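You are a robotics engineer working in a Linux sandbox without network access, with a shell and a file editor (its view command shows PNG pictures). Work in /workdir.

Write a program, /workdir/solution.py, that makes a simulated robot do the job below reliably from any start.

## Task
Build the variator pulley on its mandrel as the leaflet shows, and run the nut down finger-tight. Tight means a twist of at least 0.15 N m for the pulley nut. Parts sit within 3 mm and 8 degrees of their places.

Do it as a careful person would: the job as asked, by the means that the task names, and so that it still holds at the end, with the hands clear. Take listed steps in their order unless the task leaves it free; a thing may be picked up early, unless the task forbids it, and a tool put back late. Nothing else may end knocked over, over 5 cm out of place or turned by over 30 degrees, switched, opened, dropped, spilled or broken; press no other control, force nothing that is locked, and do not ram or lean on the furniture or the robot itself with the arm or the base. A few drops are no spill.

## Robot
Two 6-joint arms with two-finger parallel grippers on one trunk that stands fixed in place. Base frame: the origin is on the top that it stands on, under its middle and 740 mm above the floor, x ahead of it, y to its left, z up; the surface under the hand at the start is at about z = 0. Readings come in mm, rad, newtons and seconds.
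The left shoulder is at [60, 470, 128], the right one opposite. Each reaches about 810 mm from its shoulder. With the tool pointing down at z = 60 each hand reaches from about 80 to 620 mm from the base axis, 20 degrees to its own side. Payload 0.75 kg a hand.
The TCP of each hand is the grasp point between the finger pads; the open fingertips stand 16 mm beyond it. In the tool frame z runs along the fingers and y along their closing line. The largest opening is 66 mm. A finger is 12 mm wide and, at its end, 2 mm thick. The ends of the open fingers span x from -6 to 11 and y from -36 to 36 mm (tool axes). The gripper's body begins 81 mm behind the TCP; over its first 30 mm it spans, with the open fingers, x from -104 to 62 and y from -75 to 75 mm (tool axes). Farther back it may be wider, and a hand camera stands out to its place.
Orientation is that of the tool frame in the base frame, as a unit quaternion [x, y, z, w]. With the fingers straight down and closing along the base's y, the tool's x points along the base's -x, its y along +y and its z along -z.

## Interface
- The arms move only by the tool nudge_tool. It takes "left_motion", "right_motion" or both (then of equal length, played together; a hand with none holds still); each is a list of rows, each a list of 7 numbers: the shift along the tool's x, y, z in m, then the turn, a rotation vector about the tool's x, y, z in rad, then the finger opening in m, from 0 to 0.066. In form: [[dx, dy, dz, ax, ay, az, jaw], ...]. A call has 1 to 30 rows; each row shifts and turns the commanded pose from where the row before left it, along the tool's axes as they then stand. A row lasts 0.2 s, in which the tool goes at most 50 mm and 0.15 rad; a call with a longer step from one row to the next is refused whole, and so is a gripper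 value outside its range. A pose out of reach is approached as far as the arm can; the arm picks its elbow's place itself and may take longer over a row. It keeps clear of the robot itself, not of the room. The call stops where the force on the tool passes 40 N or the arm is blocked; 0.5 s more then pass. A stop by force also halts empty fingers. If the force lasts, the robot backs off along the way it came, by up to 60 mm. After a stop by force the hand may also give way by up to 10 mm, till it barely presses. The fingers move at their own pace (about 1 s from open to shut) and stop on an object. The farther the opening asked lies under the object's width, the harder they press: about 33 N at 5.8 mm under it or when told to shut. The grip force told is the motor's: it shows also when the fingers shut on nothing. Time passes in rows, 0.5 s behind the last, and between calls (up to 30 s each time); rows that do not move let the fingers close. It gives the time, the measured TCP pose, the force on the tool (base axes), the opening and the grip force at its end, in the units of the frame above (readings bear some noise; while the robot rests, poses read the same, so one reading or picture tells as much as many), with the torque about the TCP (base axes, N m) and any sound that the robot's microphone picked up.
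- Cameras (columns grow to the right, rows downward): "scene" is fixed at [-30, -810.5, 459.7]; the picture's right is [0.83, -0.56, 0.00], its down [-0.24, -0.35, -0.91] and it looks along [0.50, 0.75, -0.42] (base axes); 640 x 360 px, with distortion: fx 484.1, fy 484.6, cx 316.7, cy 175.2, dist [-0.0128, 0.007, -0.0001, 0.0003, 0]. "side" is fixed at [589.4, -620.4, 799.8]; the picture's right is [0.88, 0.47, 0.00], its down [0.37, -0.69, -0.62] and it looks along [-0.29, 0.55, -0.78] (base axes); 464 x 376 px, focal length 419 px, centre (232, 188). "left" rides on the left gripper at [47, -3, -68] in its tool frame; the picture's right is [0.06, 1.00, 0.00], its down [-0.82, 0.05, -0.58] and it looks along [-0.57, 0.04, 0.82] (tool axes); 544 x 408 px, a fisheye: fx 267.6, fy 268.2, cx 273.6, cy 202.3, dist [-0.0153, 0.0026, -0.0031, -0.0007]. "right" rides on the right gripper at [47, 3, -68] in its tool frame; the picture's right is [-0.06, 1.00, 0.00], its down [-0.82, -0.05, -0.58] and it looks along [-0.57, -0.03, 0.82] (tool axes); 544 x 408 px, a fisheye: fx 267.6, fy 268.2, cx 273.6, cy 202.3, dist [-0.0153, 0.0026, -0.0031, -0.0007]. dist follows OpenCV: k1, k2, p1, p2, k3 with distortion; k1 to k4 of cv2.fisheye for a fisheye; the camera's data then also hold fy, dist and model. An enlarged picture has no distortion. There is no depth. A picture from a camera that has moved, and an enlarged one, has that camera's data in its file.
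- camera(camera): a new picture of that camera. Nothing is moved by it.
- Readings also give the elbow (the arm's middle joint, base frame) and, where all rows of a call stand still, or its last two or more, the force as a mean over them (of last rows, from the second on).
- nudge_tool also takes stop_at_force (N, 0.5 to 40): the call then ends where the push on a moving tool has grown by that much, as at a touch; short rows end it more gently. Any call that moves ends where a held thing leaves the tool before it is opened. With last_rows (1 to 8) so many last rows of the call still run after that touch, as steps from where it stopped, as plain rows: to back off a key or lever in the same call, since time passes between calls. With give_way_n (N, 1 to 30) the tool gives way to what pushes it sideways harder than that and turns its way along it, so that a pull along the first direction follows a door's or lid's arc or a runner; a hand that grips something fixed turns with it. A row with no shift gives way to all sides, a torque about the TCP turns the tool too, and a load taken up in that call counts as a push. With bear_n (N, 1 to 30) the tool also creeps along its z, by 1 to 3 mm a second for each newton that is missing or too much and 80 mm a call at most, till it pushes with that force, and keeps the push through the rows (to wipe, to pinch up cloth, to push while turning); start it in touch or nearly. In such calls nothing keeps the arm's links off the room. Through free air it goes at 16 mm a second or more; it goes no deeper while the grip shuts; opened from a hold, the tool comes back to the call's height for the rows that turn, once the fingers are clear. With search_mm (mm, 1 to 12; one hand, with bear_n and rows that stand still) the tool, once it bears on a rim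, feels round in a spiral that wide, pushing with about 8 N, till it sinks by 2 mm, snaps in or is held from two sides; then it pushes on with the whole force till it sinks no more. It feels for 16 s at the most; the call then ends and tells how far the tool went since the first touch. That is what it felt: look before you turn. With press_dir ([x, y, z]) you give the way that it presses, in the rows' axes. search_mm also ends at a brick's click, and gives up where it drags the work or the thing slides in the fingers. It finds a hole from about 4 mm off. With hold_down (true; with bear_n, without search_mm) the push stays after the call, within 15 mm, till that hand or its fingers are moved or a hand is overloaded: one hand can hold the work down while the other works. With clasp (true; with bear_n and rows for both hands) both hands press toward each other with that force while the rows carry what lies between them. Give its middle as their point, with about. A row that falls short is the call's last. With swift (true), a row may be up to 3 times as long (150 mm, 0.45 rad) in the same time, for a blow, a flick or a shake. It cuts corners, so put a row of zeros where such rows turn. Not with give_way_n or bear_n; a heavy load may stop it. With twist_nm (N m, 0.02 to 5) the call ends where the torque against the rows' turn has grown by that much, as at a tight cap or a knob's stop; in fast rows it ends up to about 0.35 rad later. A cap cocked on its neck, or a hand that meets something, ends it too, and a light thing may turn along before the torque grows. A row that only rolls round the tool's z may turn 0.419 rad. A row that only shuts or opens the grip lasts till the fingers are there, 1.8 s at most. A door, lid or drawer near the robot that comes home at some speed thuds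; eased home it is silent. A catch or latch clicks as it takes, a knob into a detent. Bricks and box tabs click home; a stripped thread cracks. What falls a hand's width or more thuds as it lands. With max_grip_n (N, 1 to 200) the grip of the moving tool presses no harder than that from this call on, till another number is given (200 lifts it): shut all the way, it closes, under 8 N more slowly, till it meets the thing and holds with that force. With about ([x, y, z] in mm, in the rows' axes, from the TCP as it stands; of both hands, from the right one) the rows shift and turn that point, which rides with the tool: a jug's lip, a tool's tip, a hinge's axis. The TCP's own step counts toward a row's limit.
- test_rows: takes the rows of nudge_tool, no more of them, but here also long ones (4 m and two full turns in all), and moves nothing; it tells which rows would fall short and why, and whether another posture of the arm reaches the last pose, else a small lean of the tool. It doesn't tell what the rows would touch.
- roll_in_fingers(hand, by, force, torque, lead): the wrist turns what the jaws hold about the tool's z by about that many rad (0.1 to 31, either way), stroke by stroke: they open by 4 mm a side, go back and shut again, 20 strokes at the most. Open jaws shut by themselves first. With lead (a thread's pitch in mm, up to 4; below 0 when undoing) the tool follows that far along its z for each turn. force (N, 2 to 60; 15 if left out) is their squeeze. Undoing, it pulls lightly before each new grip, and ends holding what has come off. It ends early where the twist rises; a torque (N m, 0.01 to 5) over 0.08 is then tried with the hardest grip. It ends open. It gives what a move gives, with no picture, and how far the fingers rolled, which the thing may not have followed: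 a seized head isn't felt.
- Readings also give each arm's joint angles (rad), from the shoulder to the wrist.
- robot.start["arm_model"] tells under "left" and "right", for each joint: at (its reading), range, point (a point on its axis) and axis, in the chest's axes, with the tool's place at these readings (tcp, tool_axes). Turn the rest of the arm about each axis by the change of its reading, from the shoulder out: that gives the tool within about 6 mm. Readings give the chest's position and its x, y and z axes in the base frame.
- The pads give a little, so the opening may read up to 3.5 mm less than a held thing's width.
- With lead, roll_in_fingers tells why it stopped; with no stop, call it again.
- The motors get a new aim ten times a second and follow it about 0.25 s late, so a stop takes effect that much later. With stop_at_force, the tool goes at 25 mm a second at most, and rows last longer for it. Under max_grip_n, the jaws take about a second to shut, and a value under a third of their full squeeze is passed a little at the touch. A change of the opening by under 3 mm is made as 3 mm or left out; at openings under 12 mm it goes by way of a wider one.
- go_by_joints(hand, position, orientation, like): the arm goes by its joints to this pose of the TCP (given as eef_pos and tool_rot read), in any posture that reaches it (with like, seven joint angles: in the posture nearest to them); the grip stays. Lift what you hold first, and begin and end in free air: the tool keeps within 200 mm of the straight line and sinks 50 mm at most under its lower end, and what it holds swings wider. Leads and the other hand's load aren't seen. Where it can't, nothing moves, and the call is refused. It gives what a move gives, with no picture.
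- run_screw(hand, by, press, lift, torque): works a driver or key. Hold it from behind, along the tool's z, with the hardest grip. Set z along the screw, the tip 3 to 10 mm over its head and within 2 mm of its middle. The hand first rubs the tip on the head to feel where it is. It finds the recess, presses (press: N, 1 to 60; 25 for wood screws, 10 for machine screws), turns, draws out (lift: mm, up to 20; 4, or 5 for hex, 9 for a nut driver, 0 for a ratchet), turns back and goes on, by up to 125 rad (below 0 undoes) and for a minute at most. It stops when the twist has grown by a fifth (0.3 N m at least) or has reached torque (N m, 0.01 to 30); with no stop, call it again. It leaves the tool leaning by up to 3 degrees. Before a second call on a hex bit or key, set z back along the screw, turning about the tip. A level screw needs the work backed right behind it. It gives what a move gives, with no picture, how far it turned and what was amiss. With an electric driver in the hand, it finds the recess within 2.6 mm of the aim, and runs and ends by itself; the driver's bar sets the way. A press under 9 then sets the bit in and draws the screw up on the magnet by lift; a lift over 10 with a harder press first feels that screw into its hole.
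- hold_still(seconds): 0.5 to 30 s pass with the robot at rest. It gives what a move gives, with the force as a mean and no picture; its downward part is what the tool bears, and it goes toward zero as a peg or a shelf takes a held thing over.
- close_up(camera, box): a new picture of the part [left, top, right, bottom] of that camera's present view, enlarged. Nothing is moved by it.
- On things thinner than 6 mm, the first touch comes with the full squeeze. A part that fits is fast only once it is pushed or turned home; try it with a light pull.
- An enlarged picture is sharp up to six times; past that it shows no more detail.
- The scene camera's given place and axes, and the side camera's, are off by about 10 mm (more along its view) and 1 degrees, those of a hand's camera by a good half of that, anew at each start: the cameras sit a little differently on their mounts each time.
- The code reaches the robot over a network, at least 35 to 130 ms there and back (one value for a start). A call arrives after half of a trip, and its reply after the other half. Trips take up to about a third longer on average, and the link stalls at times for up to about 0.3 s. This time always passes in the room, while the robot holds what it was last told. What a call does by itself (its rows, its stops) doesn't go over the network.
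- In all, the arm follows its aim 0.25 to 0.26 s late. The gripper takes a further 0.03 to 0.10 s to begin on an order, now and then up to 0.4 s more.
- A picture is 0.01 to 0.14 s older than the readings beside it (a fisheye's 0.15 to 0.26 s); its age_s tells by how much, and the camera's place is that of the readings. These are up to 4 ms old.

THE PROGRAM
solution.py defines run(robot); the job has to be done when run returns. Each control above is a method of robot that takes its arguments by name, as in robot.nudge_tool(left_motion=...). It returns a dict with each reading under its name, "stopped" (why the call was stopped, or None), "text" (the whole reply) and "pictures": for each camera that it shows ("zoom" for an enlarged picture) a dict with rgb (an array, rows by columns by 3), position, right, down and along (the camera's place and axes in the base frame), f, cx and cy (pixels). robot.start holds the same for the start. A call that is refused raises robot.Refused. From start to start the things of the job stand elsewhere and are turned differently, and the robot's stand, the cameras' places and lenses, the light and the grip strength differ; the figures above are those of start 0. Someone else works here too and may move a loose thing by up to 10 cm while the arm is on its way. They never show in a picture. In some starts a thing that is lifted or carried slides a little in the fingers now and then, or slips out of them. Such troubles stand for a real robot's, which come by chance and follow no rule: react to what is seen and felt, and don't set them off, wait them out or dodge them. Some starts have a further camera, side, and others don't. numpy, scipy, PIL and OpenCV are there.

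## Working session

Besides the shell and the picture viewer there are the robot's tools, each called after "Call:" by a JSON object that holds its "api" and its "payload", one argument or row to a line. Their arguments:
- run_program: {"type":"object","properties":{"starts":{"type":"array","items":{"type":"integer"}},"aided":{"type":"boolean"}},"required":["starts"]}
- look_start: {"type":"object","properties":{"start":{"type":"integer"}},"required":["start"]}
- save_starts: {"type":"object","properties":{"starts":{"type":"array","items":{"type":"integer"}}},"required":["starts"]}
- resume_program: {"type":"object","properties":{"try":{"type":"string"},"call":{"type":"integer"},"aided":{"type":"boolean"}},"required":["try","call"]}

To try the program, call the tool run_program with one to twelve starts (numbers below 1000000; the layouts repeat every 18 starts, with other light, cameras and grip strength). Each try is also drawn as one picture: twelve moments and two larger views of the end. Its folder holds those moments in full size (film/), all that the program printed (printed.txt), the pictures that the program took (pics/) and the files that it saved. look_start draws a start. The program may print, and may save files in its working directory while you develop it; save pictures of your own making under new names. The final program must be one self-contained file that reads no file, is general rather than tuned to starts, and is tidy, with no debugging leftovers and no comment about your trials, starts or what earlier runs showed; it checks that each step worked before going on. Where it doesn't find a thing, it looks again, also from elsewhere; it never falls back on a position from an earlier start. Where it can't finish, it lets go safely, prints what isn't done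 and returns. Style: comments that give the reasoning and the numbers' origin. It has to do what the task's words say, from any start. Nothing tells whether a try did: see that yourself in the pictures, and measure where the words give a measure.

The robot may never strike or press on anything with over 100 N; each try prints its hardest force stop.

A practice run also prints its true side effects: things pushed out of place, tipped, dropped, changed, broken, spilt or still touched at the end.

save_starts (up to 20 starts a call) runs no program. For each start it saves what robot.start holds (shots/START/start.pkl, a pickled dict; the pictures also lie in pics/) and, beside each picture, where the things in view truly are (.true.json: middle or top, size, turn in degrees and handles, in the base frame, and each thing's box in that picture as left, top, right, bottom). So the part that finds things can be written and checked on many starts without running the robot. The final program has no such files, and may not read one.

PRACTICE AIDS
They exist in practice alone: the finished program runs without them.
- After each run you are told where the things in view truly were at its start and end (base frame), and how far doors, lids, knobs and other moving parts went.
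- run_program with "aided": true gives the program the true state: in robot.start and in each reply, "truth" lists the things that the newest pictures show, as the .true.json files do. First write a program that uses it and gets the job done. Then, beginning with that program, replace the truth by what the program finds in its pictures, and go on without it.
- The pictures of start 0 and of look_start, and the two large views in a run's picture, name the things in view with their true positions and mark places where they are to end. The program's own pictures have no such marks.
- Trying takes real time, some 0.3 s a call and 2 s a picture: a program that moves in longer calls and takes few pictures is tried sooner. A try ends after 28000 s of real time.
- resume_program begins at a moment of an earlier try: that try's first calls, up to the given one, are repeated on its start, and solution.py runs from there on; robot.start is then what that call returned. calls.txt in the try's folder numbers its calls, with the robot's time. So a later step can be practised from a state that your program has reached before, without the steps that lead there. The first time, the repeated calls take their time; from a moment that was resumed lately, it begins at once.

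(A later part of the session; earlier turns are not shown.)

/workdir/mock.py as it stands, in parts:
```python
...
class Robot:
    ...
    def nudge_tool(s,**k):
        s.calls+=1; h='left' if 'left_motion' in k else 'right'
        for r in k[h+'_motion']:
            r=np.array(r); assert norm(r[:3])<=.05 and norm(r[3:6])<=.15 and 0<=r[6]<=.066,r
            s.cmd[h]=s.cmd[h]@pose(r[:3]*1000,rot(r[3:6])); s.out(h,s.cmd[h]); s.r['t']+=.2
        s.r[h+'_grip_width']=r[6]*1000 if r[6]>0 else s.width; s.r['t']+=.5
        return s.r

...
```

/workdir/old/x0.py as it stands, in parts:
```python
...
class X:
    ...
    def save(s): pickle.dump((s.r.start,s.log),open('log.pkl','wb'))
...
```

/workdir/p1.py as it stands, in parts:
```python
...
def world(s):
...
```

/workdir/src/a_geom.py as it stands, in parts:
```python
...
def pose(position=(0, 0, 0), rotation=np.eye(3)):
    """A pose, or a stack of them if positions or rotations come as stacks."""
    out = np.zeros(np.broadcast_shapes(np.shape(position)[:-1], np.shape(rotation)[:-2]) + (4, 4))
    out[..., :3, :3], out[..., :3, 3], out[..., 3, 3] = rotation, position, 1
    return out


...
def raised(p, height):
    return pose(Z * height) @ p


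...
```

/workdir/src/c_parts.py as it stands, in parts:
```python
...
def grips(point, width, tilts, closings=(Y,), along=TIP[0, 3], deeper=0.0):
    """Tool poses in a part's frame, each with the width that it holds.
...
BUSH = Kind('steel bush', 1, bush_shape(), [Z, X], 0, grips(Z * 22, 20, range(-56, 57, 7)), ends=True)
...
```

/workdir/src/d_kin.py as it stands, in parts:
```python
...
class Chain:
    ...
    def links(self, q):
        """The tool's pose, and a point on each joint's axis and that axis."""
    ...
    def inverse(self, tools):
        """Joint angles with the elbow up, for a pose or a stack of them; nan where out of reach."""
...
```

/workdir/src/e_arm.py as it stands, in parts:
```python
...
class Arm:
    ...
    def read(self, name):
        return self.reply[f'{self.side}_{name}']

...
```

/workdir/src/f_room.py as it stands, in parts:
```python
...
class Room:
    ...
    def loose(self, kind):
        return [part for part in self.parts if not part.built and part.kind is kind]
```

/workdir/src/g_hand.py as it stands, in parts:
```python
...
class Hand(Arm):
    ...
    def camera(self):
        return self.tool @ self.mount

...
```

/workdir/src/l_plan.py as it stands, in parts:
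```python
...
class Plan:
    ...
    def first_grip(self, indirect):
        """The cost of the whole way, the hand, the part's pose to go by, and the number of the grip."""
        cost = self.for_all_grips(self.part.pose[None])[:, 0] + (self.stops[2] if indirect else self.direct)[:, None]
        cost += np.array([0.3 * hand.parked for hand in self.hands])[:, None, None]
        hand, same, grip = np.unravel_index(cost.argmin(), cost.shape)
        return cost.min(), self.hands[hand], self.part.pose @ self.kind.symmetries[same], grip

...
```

```bash
cd /workdir && for s in 1 2 3 4 5 6; do echo == $s; grep  "NUT\|stroke\|  at \|SEATED nut\|NOT DONE" runs/018_start$s/out.txt | sed 's/the commanded pose is now the measured one//; s/(the readings are from after the stop)//' | cut -c1-260 | tail -$([ $s = 4 ] && echo 45 || echo 13); done
```

```text
== 1
  stroke 49 stopped in row 23 (right hand): the held thing left the tool;  [  7.96 -12.31   0.67] 0.0 20.0 [4.0, 3.0, 3.9] [0.1, -0.22, -0.04]
  NUT 0.82 -0.08 [ 0.17  0.12 -0.44] [  0.24  -0.26 -11.93]
  at [-0.17 -2.43 -2.92] 1258.1
  stroke 113 stopped in row 21 (right hand): the held thing left the tool;  [ -7.82 -15.03  -4.72] 0.0 16.5 [3.5, 3.5, 4.2] [-0.03, -0.09, 0.01]
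  NUT 0.8 -0.44 [0.43 0.25 0.01] [-0.12 -0.35 -6.79]
  at [ 0.77 -2.63  0.06] 1284.0
  stroke 50 stopped in row 24 (right hand): the held thing left the tool;  [  7.46 -12.62  -0.37] 0.0 19.1 [3.6, 3.0, 3.7] [-0.03, -0.1, -0.02]
  NUT 0.83 0.0 [ 0.18  0.13 -0.44] [  0.23  -0.28 -11.61]
  at [ 0.32 -0.51 -0.45] 1302.6
  stroke 50 stopped in row 24 (right hand): the held thing left the tool;  [  7.71 -12.89  -0.  ] 0.0 19.5 [4.7, 5.1, 4.2] [-0.05, -0.07, -0.01]
  NUT 0.83 -0.44 [ 0.16  0.14 -0.46] [  0.32  -0.24 -10.16]
  at [ 9.47 -7.91  0.07] 1318.9
NOT DONE the fingers missed the nut
== 2
  stroke 133 stopped in row 30 (left hand): the force on the tool passed its limit at 40 N ;  [-6.63 12.38  1.02] 0.0 25.0 [0.4, -1.0, 5.2] [-0.18, -0.24, -0.02]
  NUT 0.79 -0.11 [ 0.11 -0.36  0.05] [ 0.49  1.1  12.24]
  at [ 0.34  0.97 -3.  ] 1149.7
  stroke 115 stopped in row 22 (left hand): the held thing left the tool;  [-8.85 13.71 -1.45] 0.0 22.7 [-1.6, 0.5, 0.6] [-0.27, -0.14, 0.02]
  NUT 0.75 0.0 [-0.03 -0.35 -0.06] [-0.55  0.89 -7.27]
  at [1.48 1.48 0.69] 1174.8
  stroke 166 stopped in row 14 (left hand): the held thing left the tool;  [ 7.56 12.21 -0.13] 0.0 22.9 [1.5, -1.3, 2.6] [-0.18, -0.13, -0.01]
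  NUT 0.8 -0.06 [ 0.16 -0.47 -0.01] [  0.2    1.36 -16.43]
  at [-1.33  0.97 -0.32] 1208.4
  stroke 152 stopped in row 9 (left hand): the torque grew by the amount asked;  [ 0.5  11.54  0.19] 10.9 28.8 [1.7, -1.6, 0.8] [-0.05, -0.06, 0.03]
  NUT 0.77 -0.01 [-0.2  -0.38  0.23] [  0.07   1.42 -17.68]
  NUT 0.79 0.23 [-0.08 -0.46  0.12] [0.74 0.89 0.69]
  NUT 0.8 0.12 [ 0.09 -0.4  -0.08] [ 0.64  0.58 -0.34]
== 3
  SEATED nut 0.75 139 [-0.18 -0.29  0.57 -0.34 -1.22  0.14]
  NUT 0.79 6.8 [-0.21 -0.45  6.89] [1.23 0.36 0.13]
  at [-1.43 -2.05 -4.82] 1090.1
NOT DONE the fingers missed the nut
== 4
  SEATED nut 0.75 139 [ 0.27 -0.15  0.79 -0.03 -1.27  0.28]
  NUT 0.77 6.8 [ 0.   -0.07  7.38] [1.02 0.24 0.25]
  at [-0.24  0.38  0.99] 707.5
  stroke 239 None [-0.56  0.47 -0.54] 18.1 29.0 [0.1, 0.6, 14.9] [-0.28, 0.24, 0.02]
  NUT 0.8 6.54 [-0.09 -0.46  6.56] [ 0.02  0.41 -0.1 ]
  at [0.4  0.69 1.51] 733.8
  stroke 240 None [-1.57  0.62  0.74] 18.1 29.1 [-0.4, -3.8, 9.9] [-0.29, 0.1, 0.02]
  NUT 0.81 5.73 [-0.1  -0.43  5.69] [0.1  0.61 0.84]
  at [-0.64 -0.2   0.01] 761.4
  stroke 240 None [-0.85 -0.19 -0.76] 18.1 29.4 [0.1, 2.7, 13.1] [-0.23, 0.2, 0.01]
  NUT 0.8 4.86 [-0.09 -0.43  4.91] [-0.    0.54  0.1 ]
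  at [-0.25 -0.64  1.77] 787.5
  stroke 240 None [0.35 0.   0.94] 18.1 28.2 [0.9, 2.5, 13.6] [-0.15, 0.16, 0.05]
  NUT 0.8 4.08 [-0.11 -0.39  4.06] [0.2  0.5  0.14]
  at [ 0.52 -1.1   2.15] 814.8
  stroke 240 None [-0.46 -0.06  2.11] 18.1 29.3 [0.2, 0.7, 10.3] [-0.26, 0.2, 0.02]
  NUT 0.79 3.22 [-0.08 -0.4   3.2 ] [0.01 0.38 0.24]
  at [-0.75  0.6   2.39] 839.7
  stroke 240 None [-2.33  1.18  3.18] 18.1 29.1 [-1.2, -2.3, 13.0] [-0.42, 0.09, 0.03]
  NUT 0.82 2.36 [-0.07 -0.38  2.24] [-0.09  0.35  0.72]
  at [-0.14 -0.45 -0.43] 866.5
  stroke 240 None [-0.8   0.42  0.89] 18.1 28.9 [-0.3, 1.3, 10.6] [-0.3, 0.15, 0.04]
  NUT 0.82 1.41 [ 0.   -0.36  1.41] [-0.    0.34 -0.55]
  at [-0.51  1.17  1.64] 893.3
  stroke 240 None [-0.89  0.17  0.58] 18.1 29.5 [0.9, 0.2, 8.1] [-0.2, 0.27, 0.03]
  NUT 0.82 0.58 [-0.01 -0.33  0.57] [0.03 0.31 1.05]
  at [-0.92  0.1   0.06] 936.3
  stroke 239 None [-0.32 -0.16 -0.74] 18.1 29.0 [0.9, 3.1, 6.1] [-0.08, 0.17, 0.11]
  NUT 0.83 0.0 [ 0.03 -0.31 -0.24] [ 0.14  0.29 -0.63]
  at [ 0.3  -0.45 -0.2 ] 977.1
  stroke 62 stopped in row 29 (right hand): the held thing left the tool;  [10.66 -7.38  1.44] 0.0 22.3 [0.3, -0.7, -0.5] [0.04, 0.03, -0.04]
  NUT 0.8 -0.24 [ 0.12 -0.21  0.09] [  1.23  -0.45 -22.02]
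  at [-0.7  -1.05  0.12] 995.5
  stroke 3 stopped in row 5 (right hand): the torque grew by the amount asked;  [-1.53  0.2   0.41] 18.3 29.4 [0.1, -0.7, 0.3] [0.08, 0.07, -0.02]
  NUT 0.83 0.07 [ 0.01 -0.32 -0.2 ] [ 1.21 -0.17  3.06]
  NUT 0.82 -0.2 [ 0.05 -0.26 -0.27] [ 1.27 -0.38  0.46]
  NUT 0.74 -0.27 [ 0.21 -0.14 -0.01] [ 0.56 -0.3   0.01]
== 5
  stroke 40 stopped in row 19 (left hand): the held thing left the tool;  [-15.34  -1.86  -0.32] 0.0 25.7 [-5.6, 9.4, -2.5] [-0.25, -0.05, 0.0]
  NUT 0.77 -0.72 [ 0.16 -0.34 -0.52] [ -0.27  -0.27 -22.21]
  at [1.47 0.47 0.47] 1100.3
  stroke 38 stopped in row 18 (left hand): the held thing left the tool;  [-15.28  -1.47  -0.83] 0.0 25.7 [-5.2, 9.0, -2.5] [-0.24, -0.12, -0.04]
  NUT 0.78 -0.52 [ 0.12 -0.18 -0.66] [ -0.06  -0.09 -22.56]
  at [-1.42  0.83 -2.11] 1117.7
  stroke 98 stopped in row 17 (left hand): the force on the tool passed its limit at 40 N ;  [-10.68   7.    -1.15] 9.9 32.8 [1.9, -3.3, 2.2] [0.08, -0.12, 0.15]
  NUT 0.76 -0.66 [-0.24  0.18  0.08] [ -0.77   0.2  -21.75]
  at [-0.22  0.03  0.24] 1144.8
  stroke 3 stopped in row 4 (left hand): the torque grew by the amount asked;  [0.17 0.18 0.3 ] 18.0 33.4 [-3.3, 7.6, 0.4] [-0.26, -0.08, 0.0]
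  NUT 0.81 0.07 [-0.1   0.1   0.16] [ 0.15 -0.67  1.91]
  NUT 0.78 0.16 [-0.16  0.3   0.49] [ 0.03 -0.46  1.03]
  NUT 0.84 0.49 [-0.26  0.07 -0.12] [-1.05  0.49 -0.84]
== 6
  stroke 110 stopped in row 20 (left hand): the held thing left the tool;  [-6.11 13.2   0.38] 0.0 26.2 [-0.9, 1.7, 1.9] [-0.19, -0.04, 0.01]
  NUT 0.8 -0.62 [ 0.01 -0.12 -0.41] [-0.05  0.28 11.17]
  at [ 0.63 -0.23  2.16] 1271.6
  stroke 114 stopped in row 21 (left hand): the held thing left the tool;  [-5.46 13.64 -0.47] 0.0 26.4 [0.1, 1.1, 2.9] [-0.17, -0.01, 0.01]
  NUT 0.8 -0.41 [ 0.05 -0.15 -0.37] [ 0.03  0.38 -7.17]
  at [ 1.25 -0.06  1.6 ] 1297.6
  stroke 39 stopped in row 19 (left hand): the held thing left the tool;  [-14.91   0.97   1.07] 0.0 26.2 [0.1, 0.7, 2.9] [-0.16, -0.01, 0.03]
  NUT 0.79 -0.37 [-0.04 -0.16 -0.39] [ -0.27  -0.63 -22.75]
  at [-0.68  0.51 -1.41] 1315.8
  stroke 112 stopped in row 21 (left hand): the held thing left the tool;  [-4.33 14.1  -0.5 ] 0.0 26.4 [-0.5, 1.1, 1.8] [-0.21, -0.03, -0.04]
  NUT 0.79 -0.39 [-0.01 -0.2  -0.27] [-0.17  0.43 -7.5 ]
  NUT 0.78 -0.27 [ 0.01 -0.21 -0.41] [-0.25  0.53 -0.43]
  NUT 0.8 -0.41 [-0.03  0.14 -0.27] [-0.81  0.18  1.44]
```

```bash
cd /workdir && tail -32 runs/018_start4/calls.txt | tr '\n' ';'; echo; tail -12 runs/018_start3/calls.txt | tr '\n' ';'; echo; tail -22 runs/018_start3/out.txt | cut -c1-200; ls runs/018_start3/film
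```

```text
562 923.3 s close_up;563 932.8 s nudge_tool;564 935.4 s nudge_tool;565 936.3 s nudge_tool;566 937.9 s nudge_tool;567 945.2 s nudge_tool;568 951.7 s nudge_tool;569 958.3 s nudge_tool;570 962.1 s nudge_tool;571 963.9 s nudge_tool;572 963.9 s close_up;573 973.6 s nudge_tool;574 976.2 s nudge_tool;575 977.1 s nudge_tool;576 978.5 s nudge_tool;577 987.5 s nudge_tool;578 988.7 s nudge_tool;579 989.4 s go_by_joints;580 989.5 s close_up;581 994.6 s nudge_tool;582 995.5 s nudge_tool;583 996.9 s nudge_tool;584 998.6 s nudge_tool;585 999.8 s nudge_tool;586 1000.6 s go_by_joints;587 1000.6 s close_up;588 1004.5 s nudge_tool;589 1004.5 s close_up;590 1012.4 s nudge_tool;591 1012.5 s close_up;592 1016.8 s nudge_tool;593 1021.7 s nudge_tool;
721 1074.7 s nudge_tool;722 1076.0 s nudge_tool;723 1076.1 s close_up;724 1082.8 s nudge_tool;725 1082.8 s close_up;726 1087.2 s nudge_tool;727 1088.2 s nudge_tool;728 1089.2 s nudge_tool;729 1090.1 s nudge_tool;730 1091.5 s nudge_tool;731 1092.7 s nudge_tool;732 1094.0 s nudge_tool;
  stack 0.67 75 [-0.31  0.39  0.18] [-0.61 -0.5  -0.  ]
    [k106]
  hold 0.69 97 [ 0.39 -0.04  1.1   0.25  2.42  0.12] 18.1
    [k107]
   creep 7.6 0.95
   creep 1.0 0.72
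   sink 3.7 [-0.6   0.48  3.21] [12.8, 16.6, 1.8]
   sink 0.4 [-0.04 -0.24  0.25] [1.8, 2.5, 7.4]
   sink -3.0 [ 0.12 -0.33  0.31] [4.2, 6.4, 12.4]
  stack 0.69 76 [ 0.15 -0.59 -0.25] [-0.12 -0.27  0.01]
    [k108]
    [k109]
  SEATED nut 0.75 139 [-0.18 -0.29  0.57 -0.34 -1.22  0.14]
  stack 0.68 72 [ 0.22  0.13 -0.18] [-0.15  0.04  0.01]
    [k110]
    [k111]
  NUT 0.79 6.8 [-0.21 -0.45  6.89] [1.23 0.36 0.13]
   creep 19.4 0.78
   creep 10.2 1.10
   creep 1.2 0.35
  at [-1.43 -2.05 -4.82] 1090.1
NOT DONE the fingers missed the nut
00_0s.png
01_38s.png
02_70s.png
03_132s.png
04_192s.png
05_269s.png
06_333s.png
07_468s.png
08_644s.png
09_843s.png
10_936s.png
11_1094s.png
```

```bash
cd /workdir && cat > solution.py <<'E'
import numpy as np, math
def run(robot):
    h='right'
    def go(rows,**k):
        r=robot.nudge_tool(right_motion=rows,**k); return r
    def show(tag,r): print(tag,'q6 %.2f'%math.degrees(r[h+'_joint angles'][6]),r[h+'_eef_pos'],'w',r[h+'_grip_width'],r[h+'_finger_force'],'Tz',r[h+'_wrist_torque'][2],(r['stopped'] or '')[:60])
    show('open',go([[0,0,0,0,0,0,.03]]*2))
    show('shut',go([[0,0,0,0,0,0,0]]*3))
    d=math.radians(1)
    a=0
    for i in range(14):
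        a+=1.5; r=go([[0,0,0,0,0,1.5*d,0]]+[[0,0,0,0,0,0,0]]*1); show('+%.1f'%a,r)
        if r['stopped']: break
        if abs(r[h+'_wrist_torque'][2])>.45: break
    for i in range(22):
        a-=1.5; r=go([[0,0,0,0,0,-1.5*d,0]]+[[0,0,0,0,0,0,0]]*1); show('%.1f'%a,r)
        if r['stopped']: break
E
```

```text
(no output)
```

Call:
{"api": "resume_program", "payload": {
  "try": "018_start4",
  "call": 575
}}

```text
start 4: the program ran to its end; ended at 1014 s after 38 calls; force stops 0; side effects: pulley nut is still touched; picture: runs/019_start4/film.png
truly, at the start (base frame, mm): steel bush middle [341.0, -57.0, 17.0], turned -154.0 degrees; sliding pulley face middle [226.0, 158.0, 19.0], turned 113.0 degrees; ramp plate middle [248.0, 351.0, 5.0], turned -109.0 degrees; roller weight middle [141.0, -220.0, 17.0], turned -90.0 degrees; roller weight middle [141.0, -265.0, 17.0], turned -90.0 degrees; roller weight middle [141.0, -310.0, 17.0], turned -90.0 degrees; roller weight middle [179.0, -220.0, 17.0], turned -90.0 degrees; roller weight middle [179.0, -265.0, 17.0], turned -90.0 degrees; roller weight middle [179.0, -310.0, 17.0], turned -90.0 degrees; slide guide middle [333.0, -330.0, 10.0], turned 138.0 degrees; slide guide middle [144.0, -128.0, 10.0], turned -39.0 degrees; slide guide middle [321.0, -257.0, 10.0], turned 113.0 degrees; thick washer middle [267.0, -344.0, 18.0], turned -90.0 degrees; pulley nut middle [344.0, -107.0, 7.0], turned -93.0 degrees; leaflet middle [489.0, -97.0, 133.0], turned -90.0 degrees
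truly, at the end (base frame, mm): steel bush middle [240.0, -60.0, 61.0], turned -165.0 degrees; sliding pulley face middle [240.0, -60.0, 63.0], turned 118.0 degrees; ramp plate middle [240.0, -60.0, 82.0], turned -120.0 degrees; roller weight middle [252.0, -83.0, 67.0], turned -62.0 degrees; roller weight middle [266.0, -60.0, 67.0], turned 178.0 degrees; roller weight middle [228.0, -37.0, 67.0], turned -62.0 degrees; roller weight middle [253.0, -38.0, 67.0], turned -122.0 degrees; roller weight middle [214.0, -59.0, 67.0], turned 178.0 degrees; roller weight middle [227.0, -82.0, 67.0], turned -122.0 degrees; slide guide middle [239.0, -97.0, 80.0], turned -91.0 degrees; slide guide middle [273.0, -42.0, 80.0], turned 29.0 degrees; slide guide middle [208.0, -41.0, 80.0], turned 149.0 degrees; thick washer middle [240.0, -60.0, 89.0], turned -47.0 degrees; pulley nut middle [240.0, -60.0, 97.0], turned -76.0 degrees; leaflet middle [489.0, -97.0, 133.0], turned -90.0 degrees
open q6 -149.48 [243.3, -64.6, 112.2] w 30.0 0.1 Tz 0.0 
shut q6 -149.48 [243.3, -63.6, 112.8] w 18.1 29.0 Tz -0.01 
+1.5 q6 -149.08 [243.3, -63.6, 112.8] w 18.1 28.5 Tz 0.08 
+3.0 q6 -147.59 [243.3, -63.6, 112.8] w 18.1 29.1 Tz 0.1 
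+4.5 q6 -145.99 [243.3, -63.6, 112.8] w 18.1 29.4 Tz 0.09 
+6.0 q6 -144.67 [243.3, -63.6, 112.8] w 18.1 28.9 Tz 0.15 
+7.5 q6 -143.12 [243.3, -63.6, 112.8] w 18.1 28.8 Tz 0.18 
+9.0 q6 -141.98 [243.3, -63.6, 112.8] w 18.1 28.8 Tz 0.2 
+10.5 q6 -140.49 [243.3, -63.6, 112.7] w 18.1 28.9 Tz 0.17 
+12.0 q6 -139.11 [243.3, -63.7, 112.7] w 18.1 29.1 Tz 0.24 
+13.5 q6 -137.62 [243.4, -63.6, 112.7] w 18.1 29.1 Tz 0.18 
+15.0 q6 -136.31 [243.4, -63.6, 112.7] w 18.1 29.0 Tz 0.21 
+16.5 q6 -134.59 [243.5, -63.6, 112.7] w 18.1 28.8 Tz 0.28 
+18.0 q6 -133.38 [243.5, -63.6, 112.7] w 18.1 28.7 Tz 0.24 
+19.5 q6 -131.78 [243.6, -63.6, 112.7] w 18.1 29.1 Tz 0.23 
+21.0 q6 -130.12 [243.6, -63.6, 112.7] w 18.3 29.0 Tz 0.2 
19.5 q6 -130.00 [243.6, -63.6, 112.7] w 18.3 29.1 Tz -0.02 
18.0 q6 -131.09 [243.7, -63.6, 112.7] w 18.1 29.6 Tz -0.06 
16.5 q6 -132.30 [243.7, -63.6, 112.7] w 18.1 29.4 Tz -0.09 
15.0 q6 -133.73 [243.8, -63.6, 112.7] w 18.1 28.7 Tz -0.15 
13.5 q6 -135.10 [244.0, -63.6, 112.7] w 18.1 28.8 Tz -0.16 
12.0 q6 -136.08 [244.0, -63.5, 112.7] w 18.1 28.9 Tz -0.22 
10.5 q6 -137.91 [244.0, -63.5, 112.7] w 18.1 29.1 Tz -0.17 
9.0 q6 -139.11 [244.0, -63.5, 112.7] w 18.1 29.1 Tz -0.18 
7.5 q6 -140.78 [244.0, -63.4, 112.7] w 18.1 29.0 Tz -0.2 
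6.0 q6 -143.01 [244.0, -63.4, 112.7] w 18.1 29.1 Tz -0.1 
4.5 q6 -143.81 [243.9, -63.3, 112.7] w 18.1 29.2 Tz -0.15 
3.0 q6 -145.99 [243.9, -63.3, 112.7] w 18.1 29.5 Tz -0.14 
1.5 q6 -147.08 [243.9, -63.2, 112.7] w 18.1 29.1 Tz -0.16 
0.0 q6 -148.68 [243.9, -63.2, 112.7] w 18.1 29.4 Tz -0.14 
-1.5 q6 -150.29 [243.9, -63.2, 112.7] w 18.1 29.3 Tz -0.12 
-3.0 q6 -152.29 [243.8, -63.1, 112.7] w 18.1 29.3 Tz -0.11 
-4.5 q6 -153.50 [243.8, -63.1, 112.7] w 18.1 28.6 Tz -0.12 
-6.0 q6 -154.99 [243.8, -63.1, 112.8] w 18.1 28.9 Tz -0.1 
-7.5 q6 -156.19 [243.8, -63.4, 112.8] w 18.1 28.8 Tz -0.12 
-9.0 q6 -158.19 [243.7, -63.4, 112.8] w 18.1 28.5 Tz -0.03 
-10.5 q6 -159.40 [243.7, -63.4, 112.9] w 18.1 28.7 Tz -0.07 
-12.0 q6 -160.89 [243.7, -63.3, 112.9] w 18.1 29.1 Tz -0.12
```

```bash
cd /workdir && cat > /tmp/exp.py <<'E'
import numpy as np, math
OFF=%s; DZ=%s
def run(robot):
    h='right'
    def go(rows,**k):
        r=robot.nudge_tool(right_motion=rows,**k); return r
    def yaw():
        r=robot.camera(camera=h); return [(t['name'][-5:],t['yaw']) for t in r['truth'] if t['name'] in('pulley nut','thick washer','ramp plate')]
    def show(tag,r,y=''): print(tag,'q6 %%.1f'%%math.degrees(r[h+'_joint angles'][6]),r[h+'_eef_pos'],'w',r[h+'_grip_width'],'Tz',r[h+'_wrist_torque'][2],(r['stopped'] or '')[:60],y)
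    show('open',go([[-OFF*1.6e-3,0,DZ*1e-3,0,0,0,.03],[0,0,0,0,0,0,.03],[0,0,0,0,0,0,.03],[OFF*.6e-3,0,0,0,0,0,.03],[0,0,0,0,0,0,.03]]),yaw())
    show('shut',go([[0,0,0,0,0,0,0]]*3))
    d=math.radians(1)
    a=0
    for i in range(18):
        a+=4; r=go([[0,0,0,0,0,1*d,0]]*4+[[0,0,0,0,0,0,0]]*3,about=[OFF,0,0]); show('+%%.0f'%%a,r,yaw() if i%%2 else '')
        if r['stopped'] or r[h+'_grip_width']>20.3: break
E
python3 -c "print(open('/tmp/exp.py').read()%(3.3,0))" > solution.py
```

```text
(no output)
```

Call:
{"api": "resume_program", "payload": {
  "try": "018_start4",
  "call": 575,
  "aided": true
}}

```text
start 4: the program ran to its end; ended at 1008 s after 24 calls; force stops 0; side effects: pulley nut is still touched; picture: runs/020_start4/film.png
truly, at the start (base frame, mm): steel bush middle [341.0, -57.0, 17.0], turned -154.0 degrees; sliding pulley face middle [226.0, 158.0, 19.0], turned 113.0 degrees; ramp plate middle [248.0, 351.0, 5.0], turned -109.0 degrees; roller weight middle [141.0, -220.0, 17.0], turned -90.0 degrees; roller weight middle [141.0, -265.0, 17.0], turned -90.0 degrees; roller weight middle [141.0, -310.0, 17.0], turned -90.0 degrees; roller weight middle [179.0, -220.0, 17.0], turned -90.0 degrees; roller weight middle [179.0, -265.0, 17.0], turned -90.0 degrees; roller weight middle [179.0, -310.0, 17.0], turned -90.0 degrees; slide guide middle [333.0, -330.0, 10.0], turned 138.0 degrees; slide guide middle [144.0, -128.0, 10.0], turned -39.0 degrees; slide guide middle [321.0, -257.0, 10.0], turned 113.0 degrees; thick washer middle [267.0, -344.0, 18.0], turned -90.0 degrees; pulley nut middle [344.0, -107.0, 7.0], turned -93.0 degrees; leaflet middle [489.0, -97.0, 133.0], turned -90.0 degrees
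truly, at the end (base frame, mm): sliding pulley face middle [240.0, -60.0, 63.0], turned 114.0 degrees; ramp plate middle [240.0, -60.0, 82.0], turned -127.0 degrees; slide guide middle [236.0, -97.0, 80.0], turned -96.0 degrees; slide guide middle [274.0, -45.0, 80.0], turned 24.0 degrees; slide guide middle [210.0, -38.0, 80.0], turned 144.0 degrees; thick washer middle [240.0, -60.0, 89.0], turned -58.0 degrees; pulley nut middle [240.0, -60.0, 97.0], turned -118.0 degrees; leaflet middle [489.0, -97.0, 133.0], turned -90.0 degrees
open q6 -149.4 [240.2, -64.6, 110.2] w 30.0 Tz 0.01  [('plate', -121.0), ('asher', -48.0), ('y nut', -85.0)]
shut q6 -149.4 [241.5, -64.7, 110.1] w 18.1 Tz -0.02  
+4 q6 -146.6 [241.5, -64.6, 110.1] w 18.1 Tz 0.17  
+8 q6 -142.2 [241.4, -64.5, 110.1] w 18.1 Tz 0.13  [('plate', -122.0), ('asher', -49.0), ('y nut', -93.0)]
+12 q6 -138.7 [241.4, -64.5, 110.1] w 18.1 Tz 0.14  
+16 q6 -134.8 [241.3, -64.4, 110.1] w 18.1 Tz 0.23  [('plate', -122.0), ('asher', -51.0), ('y nut', -100.0)]
+20 q6 -131.0 [241.3, -64.3, 110.1] w 18.1 Tz 0.26  
+24 q6 -127.3 [241.2, -64.3, 110.1] w 18.1 Tz 0.29  [('plate', -123.0), ('asher', -52.0), ('y nut', -106.0)]
+28 q6 -123.4 [241.0, -64.2, 110.1] w 18.3 Tz 0.35  
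+32 q6 -120.2 [241.2, -64.4, 110.0] w 18.3 Tz 0.48  [('plate', -125.0), ('asher', -54.0), ('y nut', -112.0)]
+36 q6 -116.0 [241.3, -64.3, 110.0] w 18.7 Tz 0.41  
+40 q6 -112.0 [241.7, -64.2, 110.0] w 18.9 Tz 0.38  [('plate', -126.0), ('asher', -56.0), ('y nut', -115.0)]
+44 q6 -107.6 [242.1, -63.9, 110.2] w 19.5 Tz 0.33  
+48 q6 -103.4 [243.0, -64.2, 110.4] w 19.7 Tz 0.36  [('plate', -127.0), ('asher', -57.0), ('y nut', -117.0)]
+52 q6 -99.3 [243.5, -64.4, 110.4] w 20.2 Tz 0.29  
+56 q6 -94.9 [243.9, -64.6, 110.1] w 20.4 Tz 0.26  [('plate', -127.0), ('asher', -58.0), ('y nut', -118.0)]
```

```bash
cd /workdir && grep -v "creep\|sink\|\[k\|sight\|examine" runs/018_start1/out.txt | cut -c1-250 | head -24; echo; grep -v "\[k\|sight\|examine" runs/018_start3/out.txt | cut -c1-220 | head -130
```

```text
rough [(0.56, array([402., -48.])), (0.58, array([358., -48.]))]
survey 215.5 [('ramp plate', array([255.29, 118.14,   4.35])), ('sliding face', array([213.64, -48.97,  18.73])), ('roller', array([ 293.29, -221.57,   16.98])), ('roller', array([ 293.91, -266.86,   16.76])), ('roller', array([ 331.6 , -221.49,   16
choose steel bush 4.1 left 4 [214.06 306.49  16.65] 215.5 211.6
SETBACK the left hand was stopped: stopped in row 17 (left hand): the arm was blocked (upper arm on something outside); the commanded pose is now the measured one
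choose steel bush 4.2 left 4 [214.06 306.49  16.65] 222.5 211.6
SETBACK the left hand was stopped: stopped in row 6 (left hand): the arm was blocked (upper arm on something outside); the commanded pose is now the measured one
choose steel bush 4.2 left 4 [214.06 306.49  16.65] 227.1 211.6
  hover 0.81 172 [ 0.25 -0.2  -0.07  0.23 -0.06 -0.  ]
  grip 18.9 21.5 [ 0.62 -0.09  0.6 ]
  lift 13.9 [-0.7, -1.6, -7.2]
  hold 0.84 164 [ 0.01  0.16 -0.08 -0.14 -0.    0.07] 18.9
deliver left True [391.08 -60.88  44.4 ] lean 28
  stack 0.78 103 [-0.6   0.15  0.1 ] [-0.14 -0.05 -0.  ]
  hold 0.83 163 [ 0.49 -0.12 -0.47  0.18  1.09 -0.09] 18.9
   wiggle [-0.38  1.06 35.1 ] [-7.0, 10.6, -3.9]
  stack 0.77 207 [ 0.5  -0.49  0.05] [-0.1  -0.02 -0.  ]
  SEATED steel bush 0.76 111 [ 0.67  0.55 -1.07 -0.1   0.63  0.  ]
choose sliding face 0.5 right 81 [213.64 -48.97  18.73] 269.6 211.6
  hover 0.81 440 [-0.03 -1.76  1.18 -0.42 -0.08  0.14]
  grip 27.8 21.4 [-0.38  1.07  1.07]
  lift 8.3 [0.4, 1.5, -8.5]
  hold 0.77 320 [-0.58 -0.02  0.15  0.02 -0.16  0.01] 27.8
deliver right True [390.99 -61.22  44.55] lean 6
  stack 0.85 176 [-0.06  0.34 -0.18] [0.22 0.14 0.  ]

rough [(0.56, array([390.,   0.])), (0.52, array([386.,   0.]))]
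survey 199.7 [('sliding face', array([214.11, 100.37,  18.44])), ('ramp plate', array([497.1 , 341.34,   4.98])), ('roller', array([ 288.14, -216.44,   17.18])), ('roller', array([ 288.79, -261.44,   17.38])), ('roller',
choose steel bush 2.3 left 5 [248.98 338.11  16.07] 199.7 203.7
  hover 0.8 171 [ 0.31  0.22 -0.07  0.21 -0.06 -0.  ]
   creep 41.5 1.00
   creep 16.2 1.62
   creep 5.6 0.39
   creep 1.9 0.91
   sink 3.0 [-0.07  0.83  3.08] [0.7, 1.0, 4.9]
   sink 0.0 [ 0.58  0.33 -0.24] [0.3, -0.5, 4.8]
  grip 18.9 32.9 [ 0.49  0.31 -0.59]
  lift 13.6 [1.4, -0.7, -7.1]
  hold 0.84 161 [-0.3   0.09 -0.11 -0.16 -0.07  0.06] 18.9
deliver left True [389.46 -12.5   44.4 ] lean 21
SETBACK the left hand fell short
deliver left True [389.46 -12.5   44.4 ] lean 21
  stack 0.82 123 [0.04 0.18 0.57] [ 0.08 -0.08 -0.  ]
  hold 0.81 149 [ 0.18 -0.04 -0.16  0.05  0.08 -0.02] 18.9
   creep 10.5 0.68
   creep 5.6 0.96
   creep 0.5 0.17
   sink 55.1 [ 0.35 -0.11 57.22] [1.1, 0.1, 3.5]
   sink 50.3 [ 0.62 -0.6  52.62] [0.6, -0.6, 3.4]
   sink 45.4 [ 0.63 -1.04 46.22] [0.6, 0.2, 3.4]
   sink 40.6 [ 0.36 -0.37 40.91] [1.2, -1.1, 2.7]
   sink 35.7 [ 0.07 -0.55 37.17] [0.8, -0.1, 3.4]
   sink 30.9 [ 0.06 -0.04 31.64] [1.5, -2.7, 3.0]
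   sink 26.1 [-0.34 -0.08 27.67] [2.0, -2.2, 3.0]
   sink 21.2 [-0.13 -0.34 22.35] [1.0, -0.6, 3.8]
   sink 16.4 [ 0.19 -0.44 17.89] [-0.3, -0.2, 3.8]
   sink 11.5 [ 0.09  0.05 12.69] [0.1, -1.1, 3.2]
   sink 6.7 [0.05 0.03 7.76] [0.0, 2.2, 1.6]
   sink 1.8 [ 0.22 -0.29  3.88] [0.1, 0.1, 2.6]
   sink -3.0 [ 0.14 -0.47 -0.11] [0.0, -1.6, 10.4]
  stack 0.76 207 [ 0.   -0.42 -0.02] [ 0.19 -0.1   0.  ]
  SEATED steel bush 0.79 122 [ 0.53  0.27 -1.12 -0.56  0.19  0.  ]
choose sliding face 1.7 right 24 [214.11 100.37  18.44] 248.1 209.5
  hover 0.75 366 [0.06 0.34 0.06 0.25 0.08 0.04]
   creep 69.4 5.47
   creep 29.7 1.52
   creep 13.1 0.63
   creep 4.9 1.21
   creep 1.8 0.93
   sink 2.9 [ 0.63 -0.03  4.03] [1.3, 2.7, 3.0]
   sink 0.0 [-0.6  -0.62 -1.2 ] [0.9, 4.1, 3.6]
  grip 33.6 33.0 [-0.51 -0.49 -1.81]
SETBACK the fingers missed it
choose sliding face 2.2 left 24 [214.19 100.63  18.5 ] 253.8 270.6
  hover 0.8 421 [-2.76 -1.55  0.46  0.55  0.41 -0.14]
   creep 75.2 3.39
   creep 34.9 1.00
   creep 16.7 1.11
   creep 7.4 0.66
   creep 0.3 1.53
   sink 0.0 [0.13 0.09 0.49] [-0.3, 0.8, 4.1]
  grip 33.6 32.9 [ 0.45 -0.12  0.02]
SETBACK the fingers missed it
choose sliding face 2.0 left 24 [211.57  98.9   18.97] 290.8 275.9
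  hover 0.8 417 [ 0.12  0.1   0.19 -0.16 -0.72 -0.22]
   creep 75.2 2.08
   creep 36.3 0.61
   creep 15.6 0.92
   creep 8.4 0.67
   creep 3.4 0.78
   sink 3.7 [-0.65  0.02  4.44] [0.8, -1.2, 3.2]
   sink 0.0 [-0.9   0.29  0.5 ] [1.4, -0.5, 4.7]
  grip 33.6 32.8 [-0.76  0.59 -0.75]
SETBACK the fingers missed it
choose sliding face 2.4 left 68 [211.45  99.05  19.16] 308.9 275.9
  hover 0.79 404 [-0.5   1.52  0.12  0.15  0.26  0.3 ]
   creep 78.7 1.75
   creep 36.5 1.23
   creep 17.4 0.72
   creep 8.4 1.39
   creep 2.3 0.47
   sink 3.2 [-0.63 -0.64  3.06] [0.7, -2.6, 4.7]
   sink 0.0 [-0.27 -1.09  0.29] [-0.5, -1.0, 4.3]
  grip 33.6 32.5 [-0.45 -0.54 -0.4 ]
SETBACK the fingers missed it
choose sliding face 2.6 right 46 [211.04 100.52  19.28] 323.9 275.9
  hover 0.76 362 [ 1.14  0.65 -0.89 -0.59 -0.08 -0.04]
   creep 72.2 6.34
   creep 34.1 1.82
   creep 15.1 0.42
   creep 5.7 0.67
   creep -1.2 0.48
   sink 0.0 [-0.51 -0.17  0.49] [-0.9, -2.8, 2.6]
  grip 26.9 33.0 [ 0.06 -0.03  0.37]
  lift 2.1 [0.9, 3.2, -8.3]
SETBACK the fingers caught what it lies on
choose sliding face 2.7 right 85 [212.15 101.37  18.38] 327.8 346.6
  hover 0.77 356 [ 2.8   1.01 -0.02  0.39  0.22 -0.45]
   creep 81.0 5.72
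   creep 43.4 1.20
   creep 22.8 0.70
   creep 11.0 1.34
   creep 4.4 0.56
   creep 2.1 0.70
   sink 3.0 [ 0.93 -0.18  2.11] [1.0, 2.6, 3.5]
   sink 0.0 [ 1.3  -0.55 -0.33] [0.2, 1.8, 3.9]
  grip 27.5 32.8 [ 1.07 -0.23  0.69]
  lift 2.5 [0.2, 2.0, -8.2]
SETBACK the fingers caught what it lies on
choose sliding face 3.2 left 68 [215.02 102.25  18.37] 327.8 370.3
  hover 0.78 397 [-1.04 -1.31  1.16 -0.37 -0.25 -0.48]
   creep 72.0 1.47
   creep 33.3 0.92
   creep 14.6 0.57
   creep 6.2 1.42
   creep 1.8 1.01
   creep -0.9 0.68
   sink 0.0 [0.   0.19 0.77] [0.5, -0.3, 3.2]
  grip 26.9 32.5 [-0.07  0.11  0.41]
  lift 8.9 [1.2, -2.3, -9.3]
  hold 0.74 274 [ 0.04  0.1   0.3  -0.1   0.06 -0.04] 26.9
deliver left True [389.5  -12.74  44.94] lean 18
  stack 0.81 175 [0.16 0.6  0.28] [-0.04 -0.15  0.  ]
  hold 0.75 280 [ 0.1  -0.01  0.07  0.02  0.   -0.  ] 26.9
   creep 31.3 0.73
   creep 11.4 1.84
   creep 3.5 0.51
   creep -0.0 1.66
   creep 9.2 1.37
   creep 3.6 0.95
   creep 3.3 0.70
   creep 2.9 0.39
   sink 33.3 [-0.46  0.14 32.88] [2.4, -3.0, 0.6]
   sink 28.8 [ 0.05 -0.04 29.55] [0.5, -1.7, 1.0]
   sink 24.2 [-0.33  0.18 24.5 ] [2.6, -2.9, 1.3]
   sink 19.7 [-0.14  0.05 21.53] [0.3, 0.1, 1.4]
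```

View /workdir/runs/018_start1/film.png

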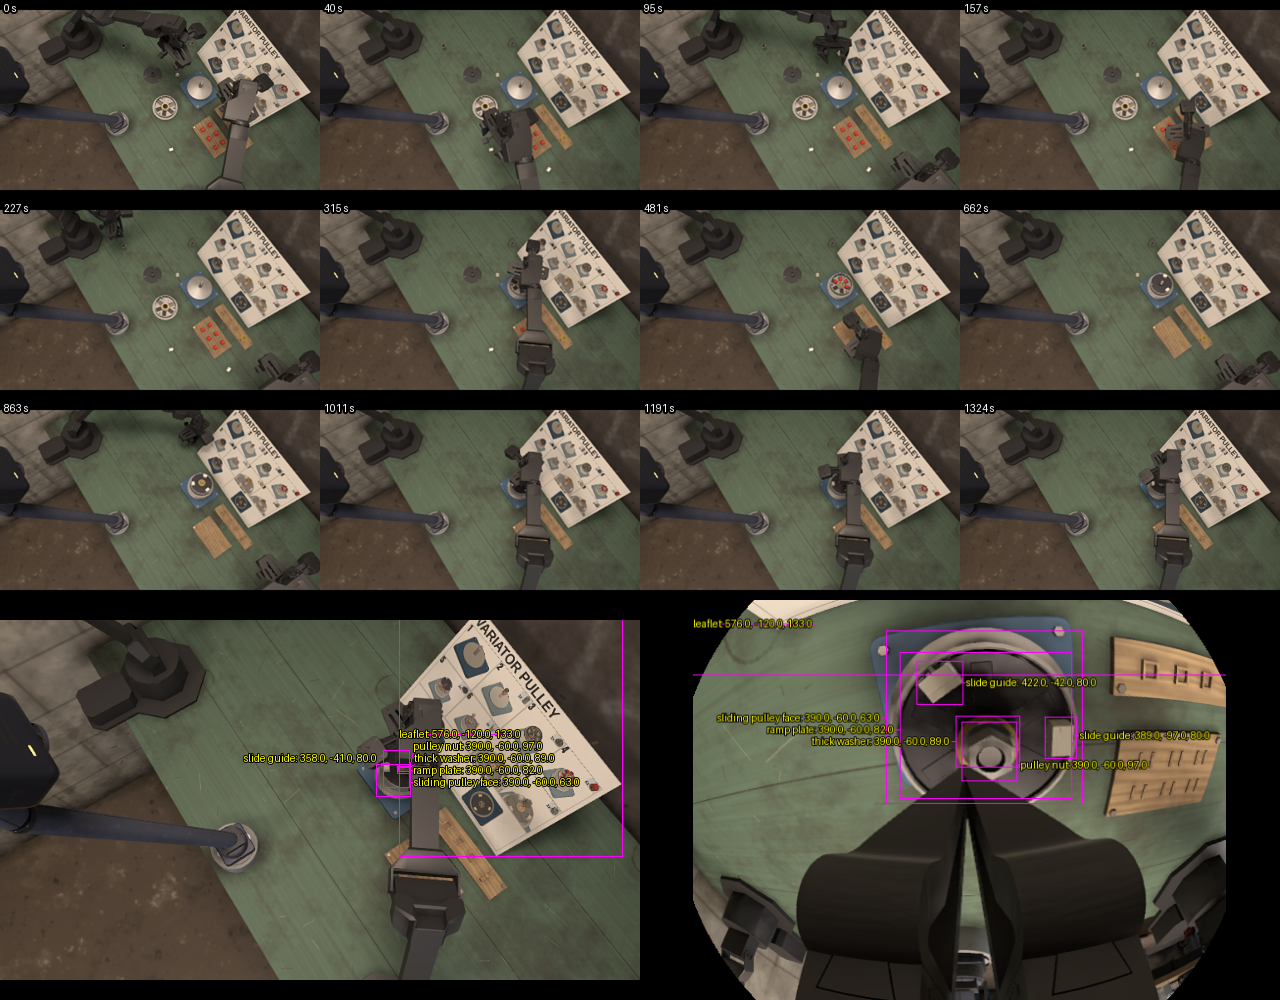

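```bash
cd /workdir && cat > /tmp/r.py <<'E'
import sys; sys.path.insert(0,'/workdir')
from p1 import *
hands,room=world(1); h=hands[0]
b=room.loose(BUSH)[0]; seat=pose((391,-61,44.4))
pl=Plan(hands,room,b,seat,57)
c,hh,P,g=pl.first_grip(False); print(c,hh.side,g)
for z in (0,45,100,150):
    T=raised(P@BUSH.grips[g],z); q=hh.chain.inverse(T); print(q,hh.chain.links(q)[1][[2,3]].ravel())
print(h.chain.limits,h.chain.upper,h.chain.lower,h.chain.hand)
E
OMP_NUM_THREADS=1 python3 /tmp/r.py; grep -n "" runs/018_start1/calls.txt | sed -n 128,146p | tr '\n' ';'; ls runs/018_start1/film; python3 -c "
from PIL import Image
import glob
ims=[Image.open(glob.glob('runs/018_start1/film/04_*')[0]).convert('RGB')]+[Image.open(f'shots/{s}/pics/000_scene.png').convert('RGB') for s in (0,2,3,4,5)]
M=Image.new('RGB',(1280,1080))
for i,im in enumerate(ims): M.paste(im.resize((640,360)),(i%2*640,i//2*360))
M.save('v/t.png')"
```

```text
5.704155708391236 left 4
[-0.87 -0.51  2.83  0.17  0.34 -0.27] [ -0.17 541.57 419.01 141.06 374.09 214.03]
[-0.87 -0.67  2.73  0.1   0.6  -0.19] [-29.61 576.5  400.15 141.06 374.09 259.03]
[-0.87 -0.77  2.58  0.07  0.85 -0.16] [-46.9  597.   384.69 141.06 374.09 314.03]
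[-0.87 -0.8   2.42  0.07  1.04 -0.14] [-52.09 603.16 379.3  141.06 374.09 364.03]
[[-1.34  1.34]
 [-1.82  1.22]
 [ 0.03  3.11]
 [-3.05  3.05]
 [-1.83  2.2 ]
 [-3.05  3.05]] [ 59.52  -0.   300.  ] 300.0236324025159 199.73287160605284
128:128 267.8 s nudge_tool;129:129 269.6 s nudge_tool;130:130 269.7 s close_up;131:131 271.3 s nudge_tool;132:132 276.1 s nudge_tool;133:133 280.4 s nudge_tool;134:134 280.5 s close_up;135:135 282.8 s nudge_tool;136:136 284.0 s nudge_tool;137:137 285.0 s nudge_tool;138:138 286.1 s nudge_tool;139:139 286.9 s nudge_tool;140:140 288.3 s nudge_tool;141:141 289.4 s nudge_tool;142:142 290.6 s nudge_tool;143:143 290.7 s close_up;144:144 293.4 s nudge_tool;145:145 296.2 s nudge_tool;146:146 296.3 s close_up;00_0s.png
01_40s.png
02_95s.png
03_157s.png
04_227s.png
05_315s.png
06_481s.png
07_662s.png
08_863s.png
09_1011s.png
10_1191s.png
11_1324s.png
```

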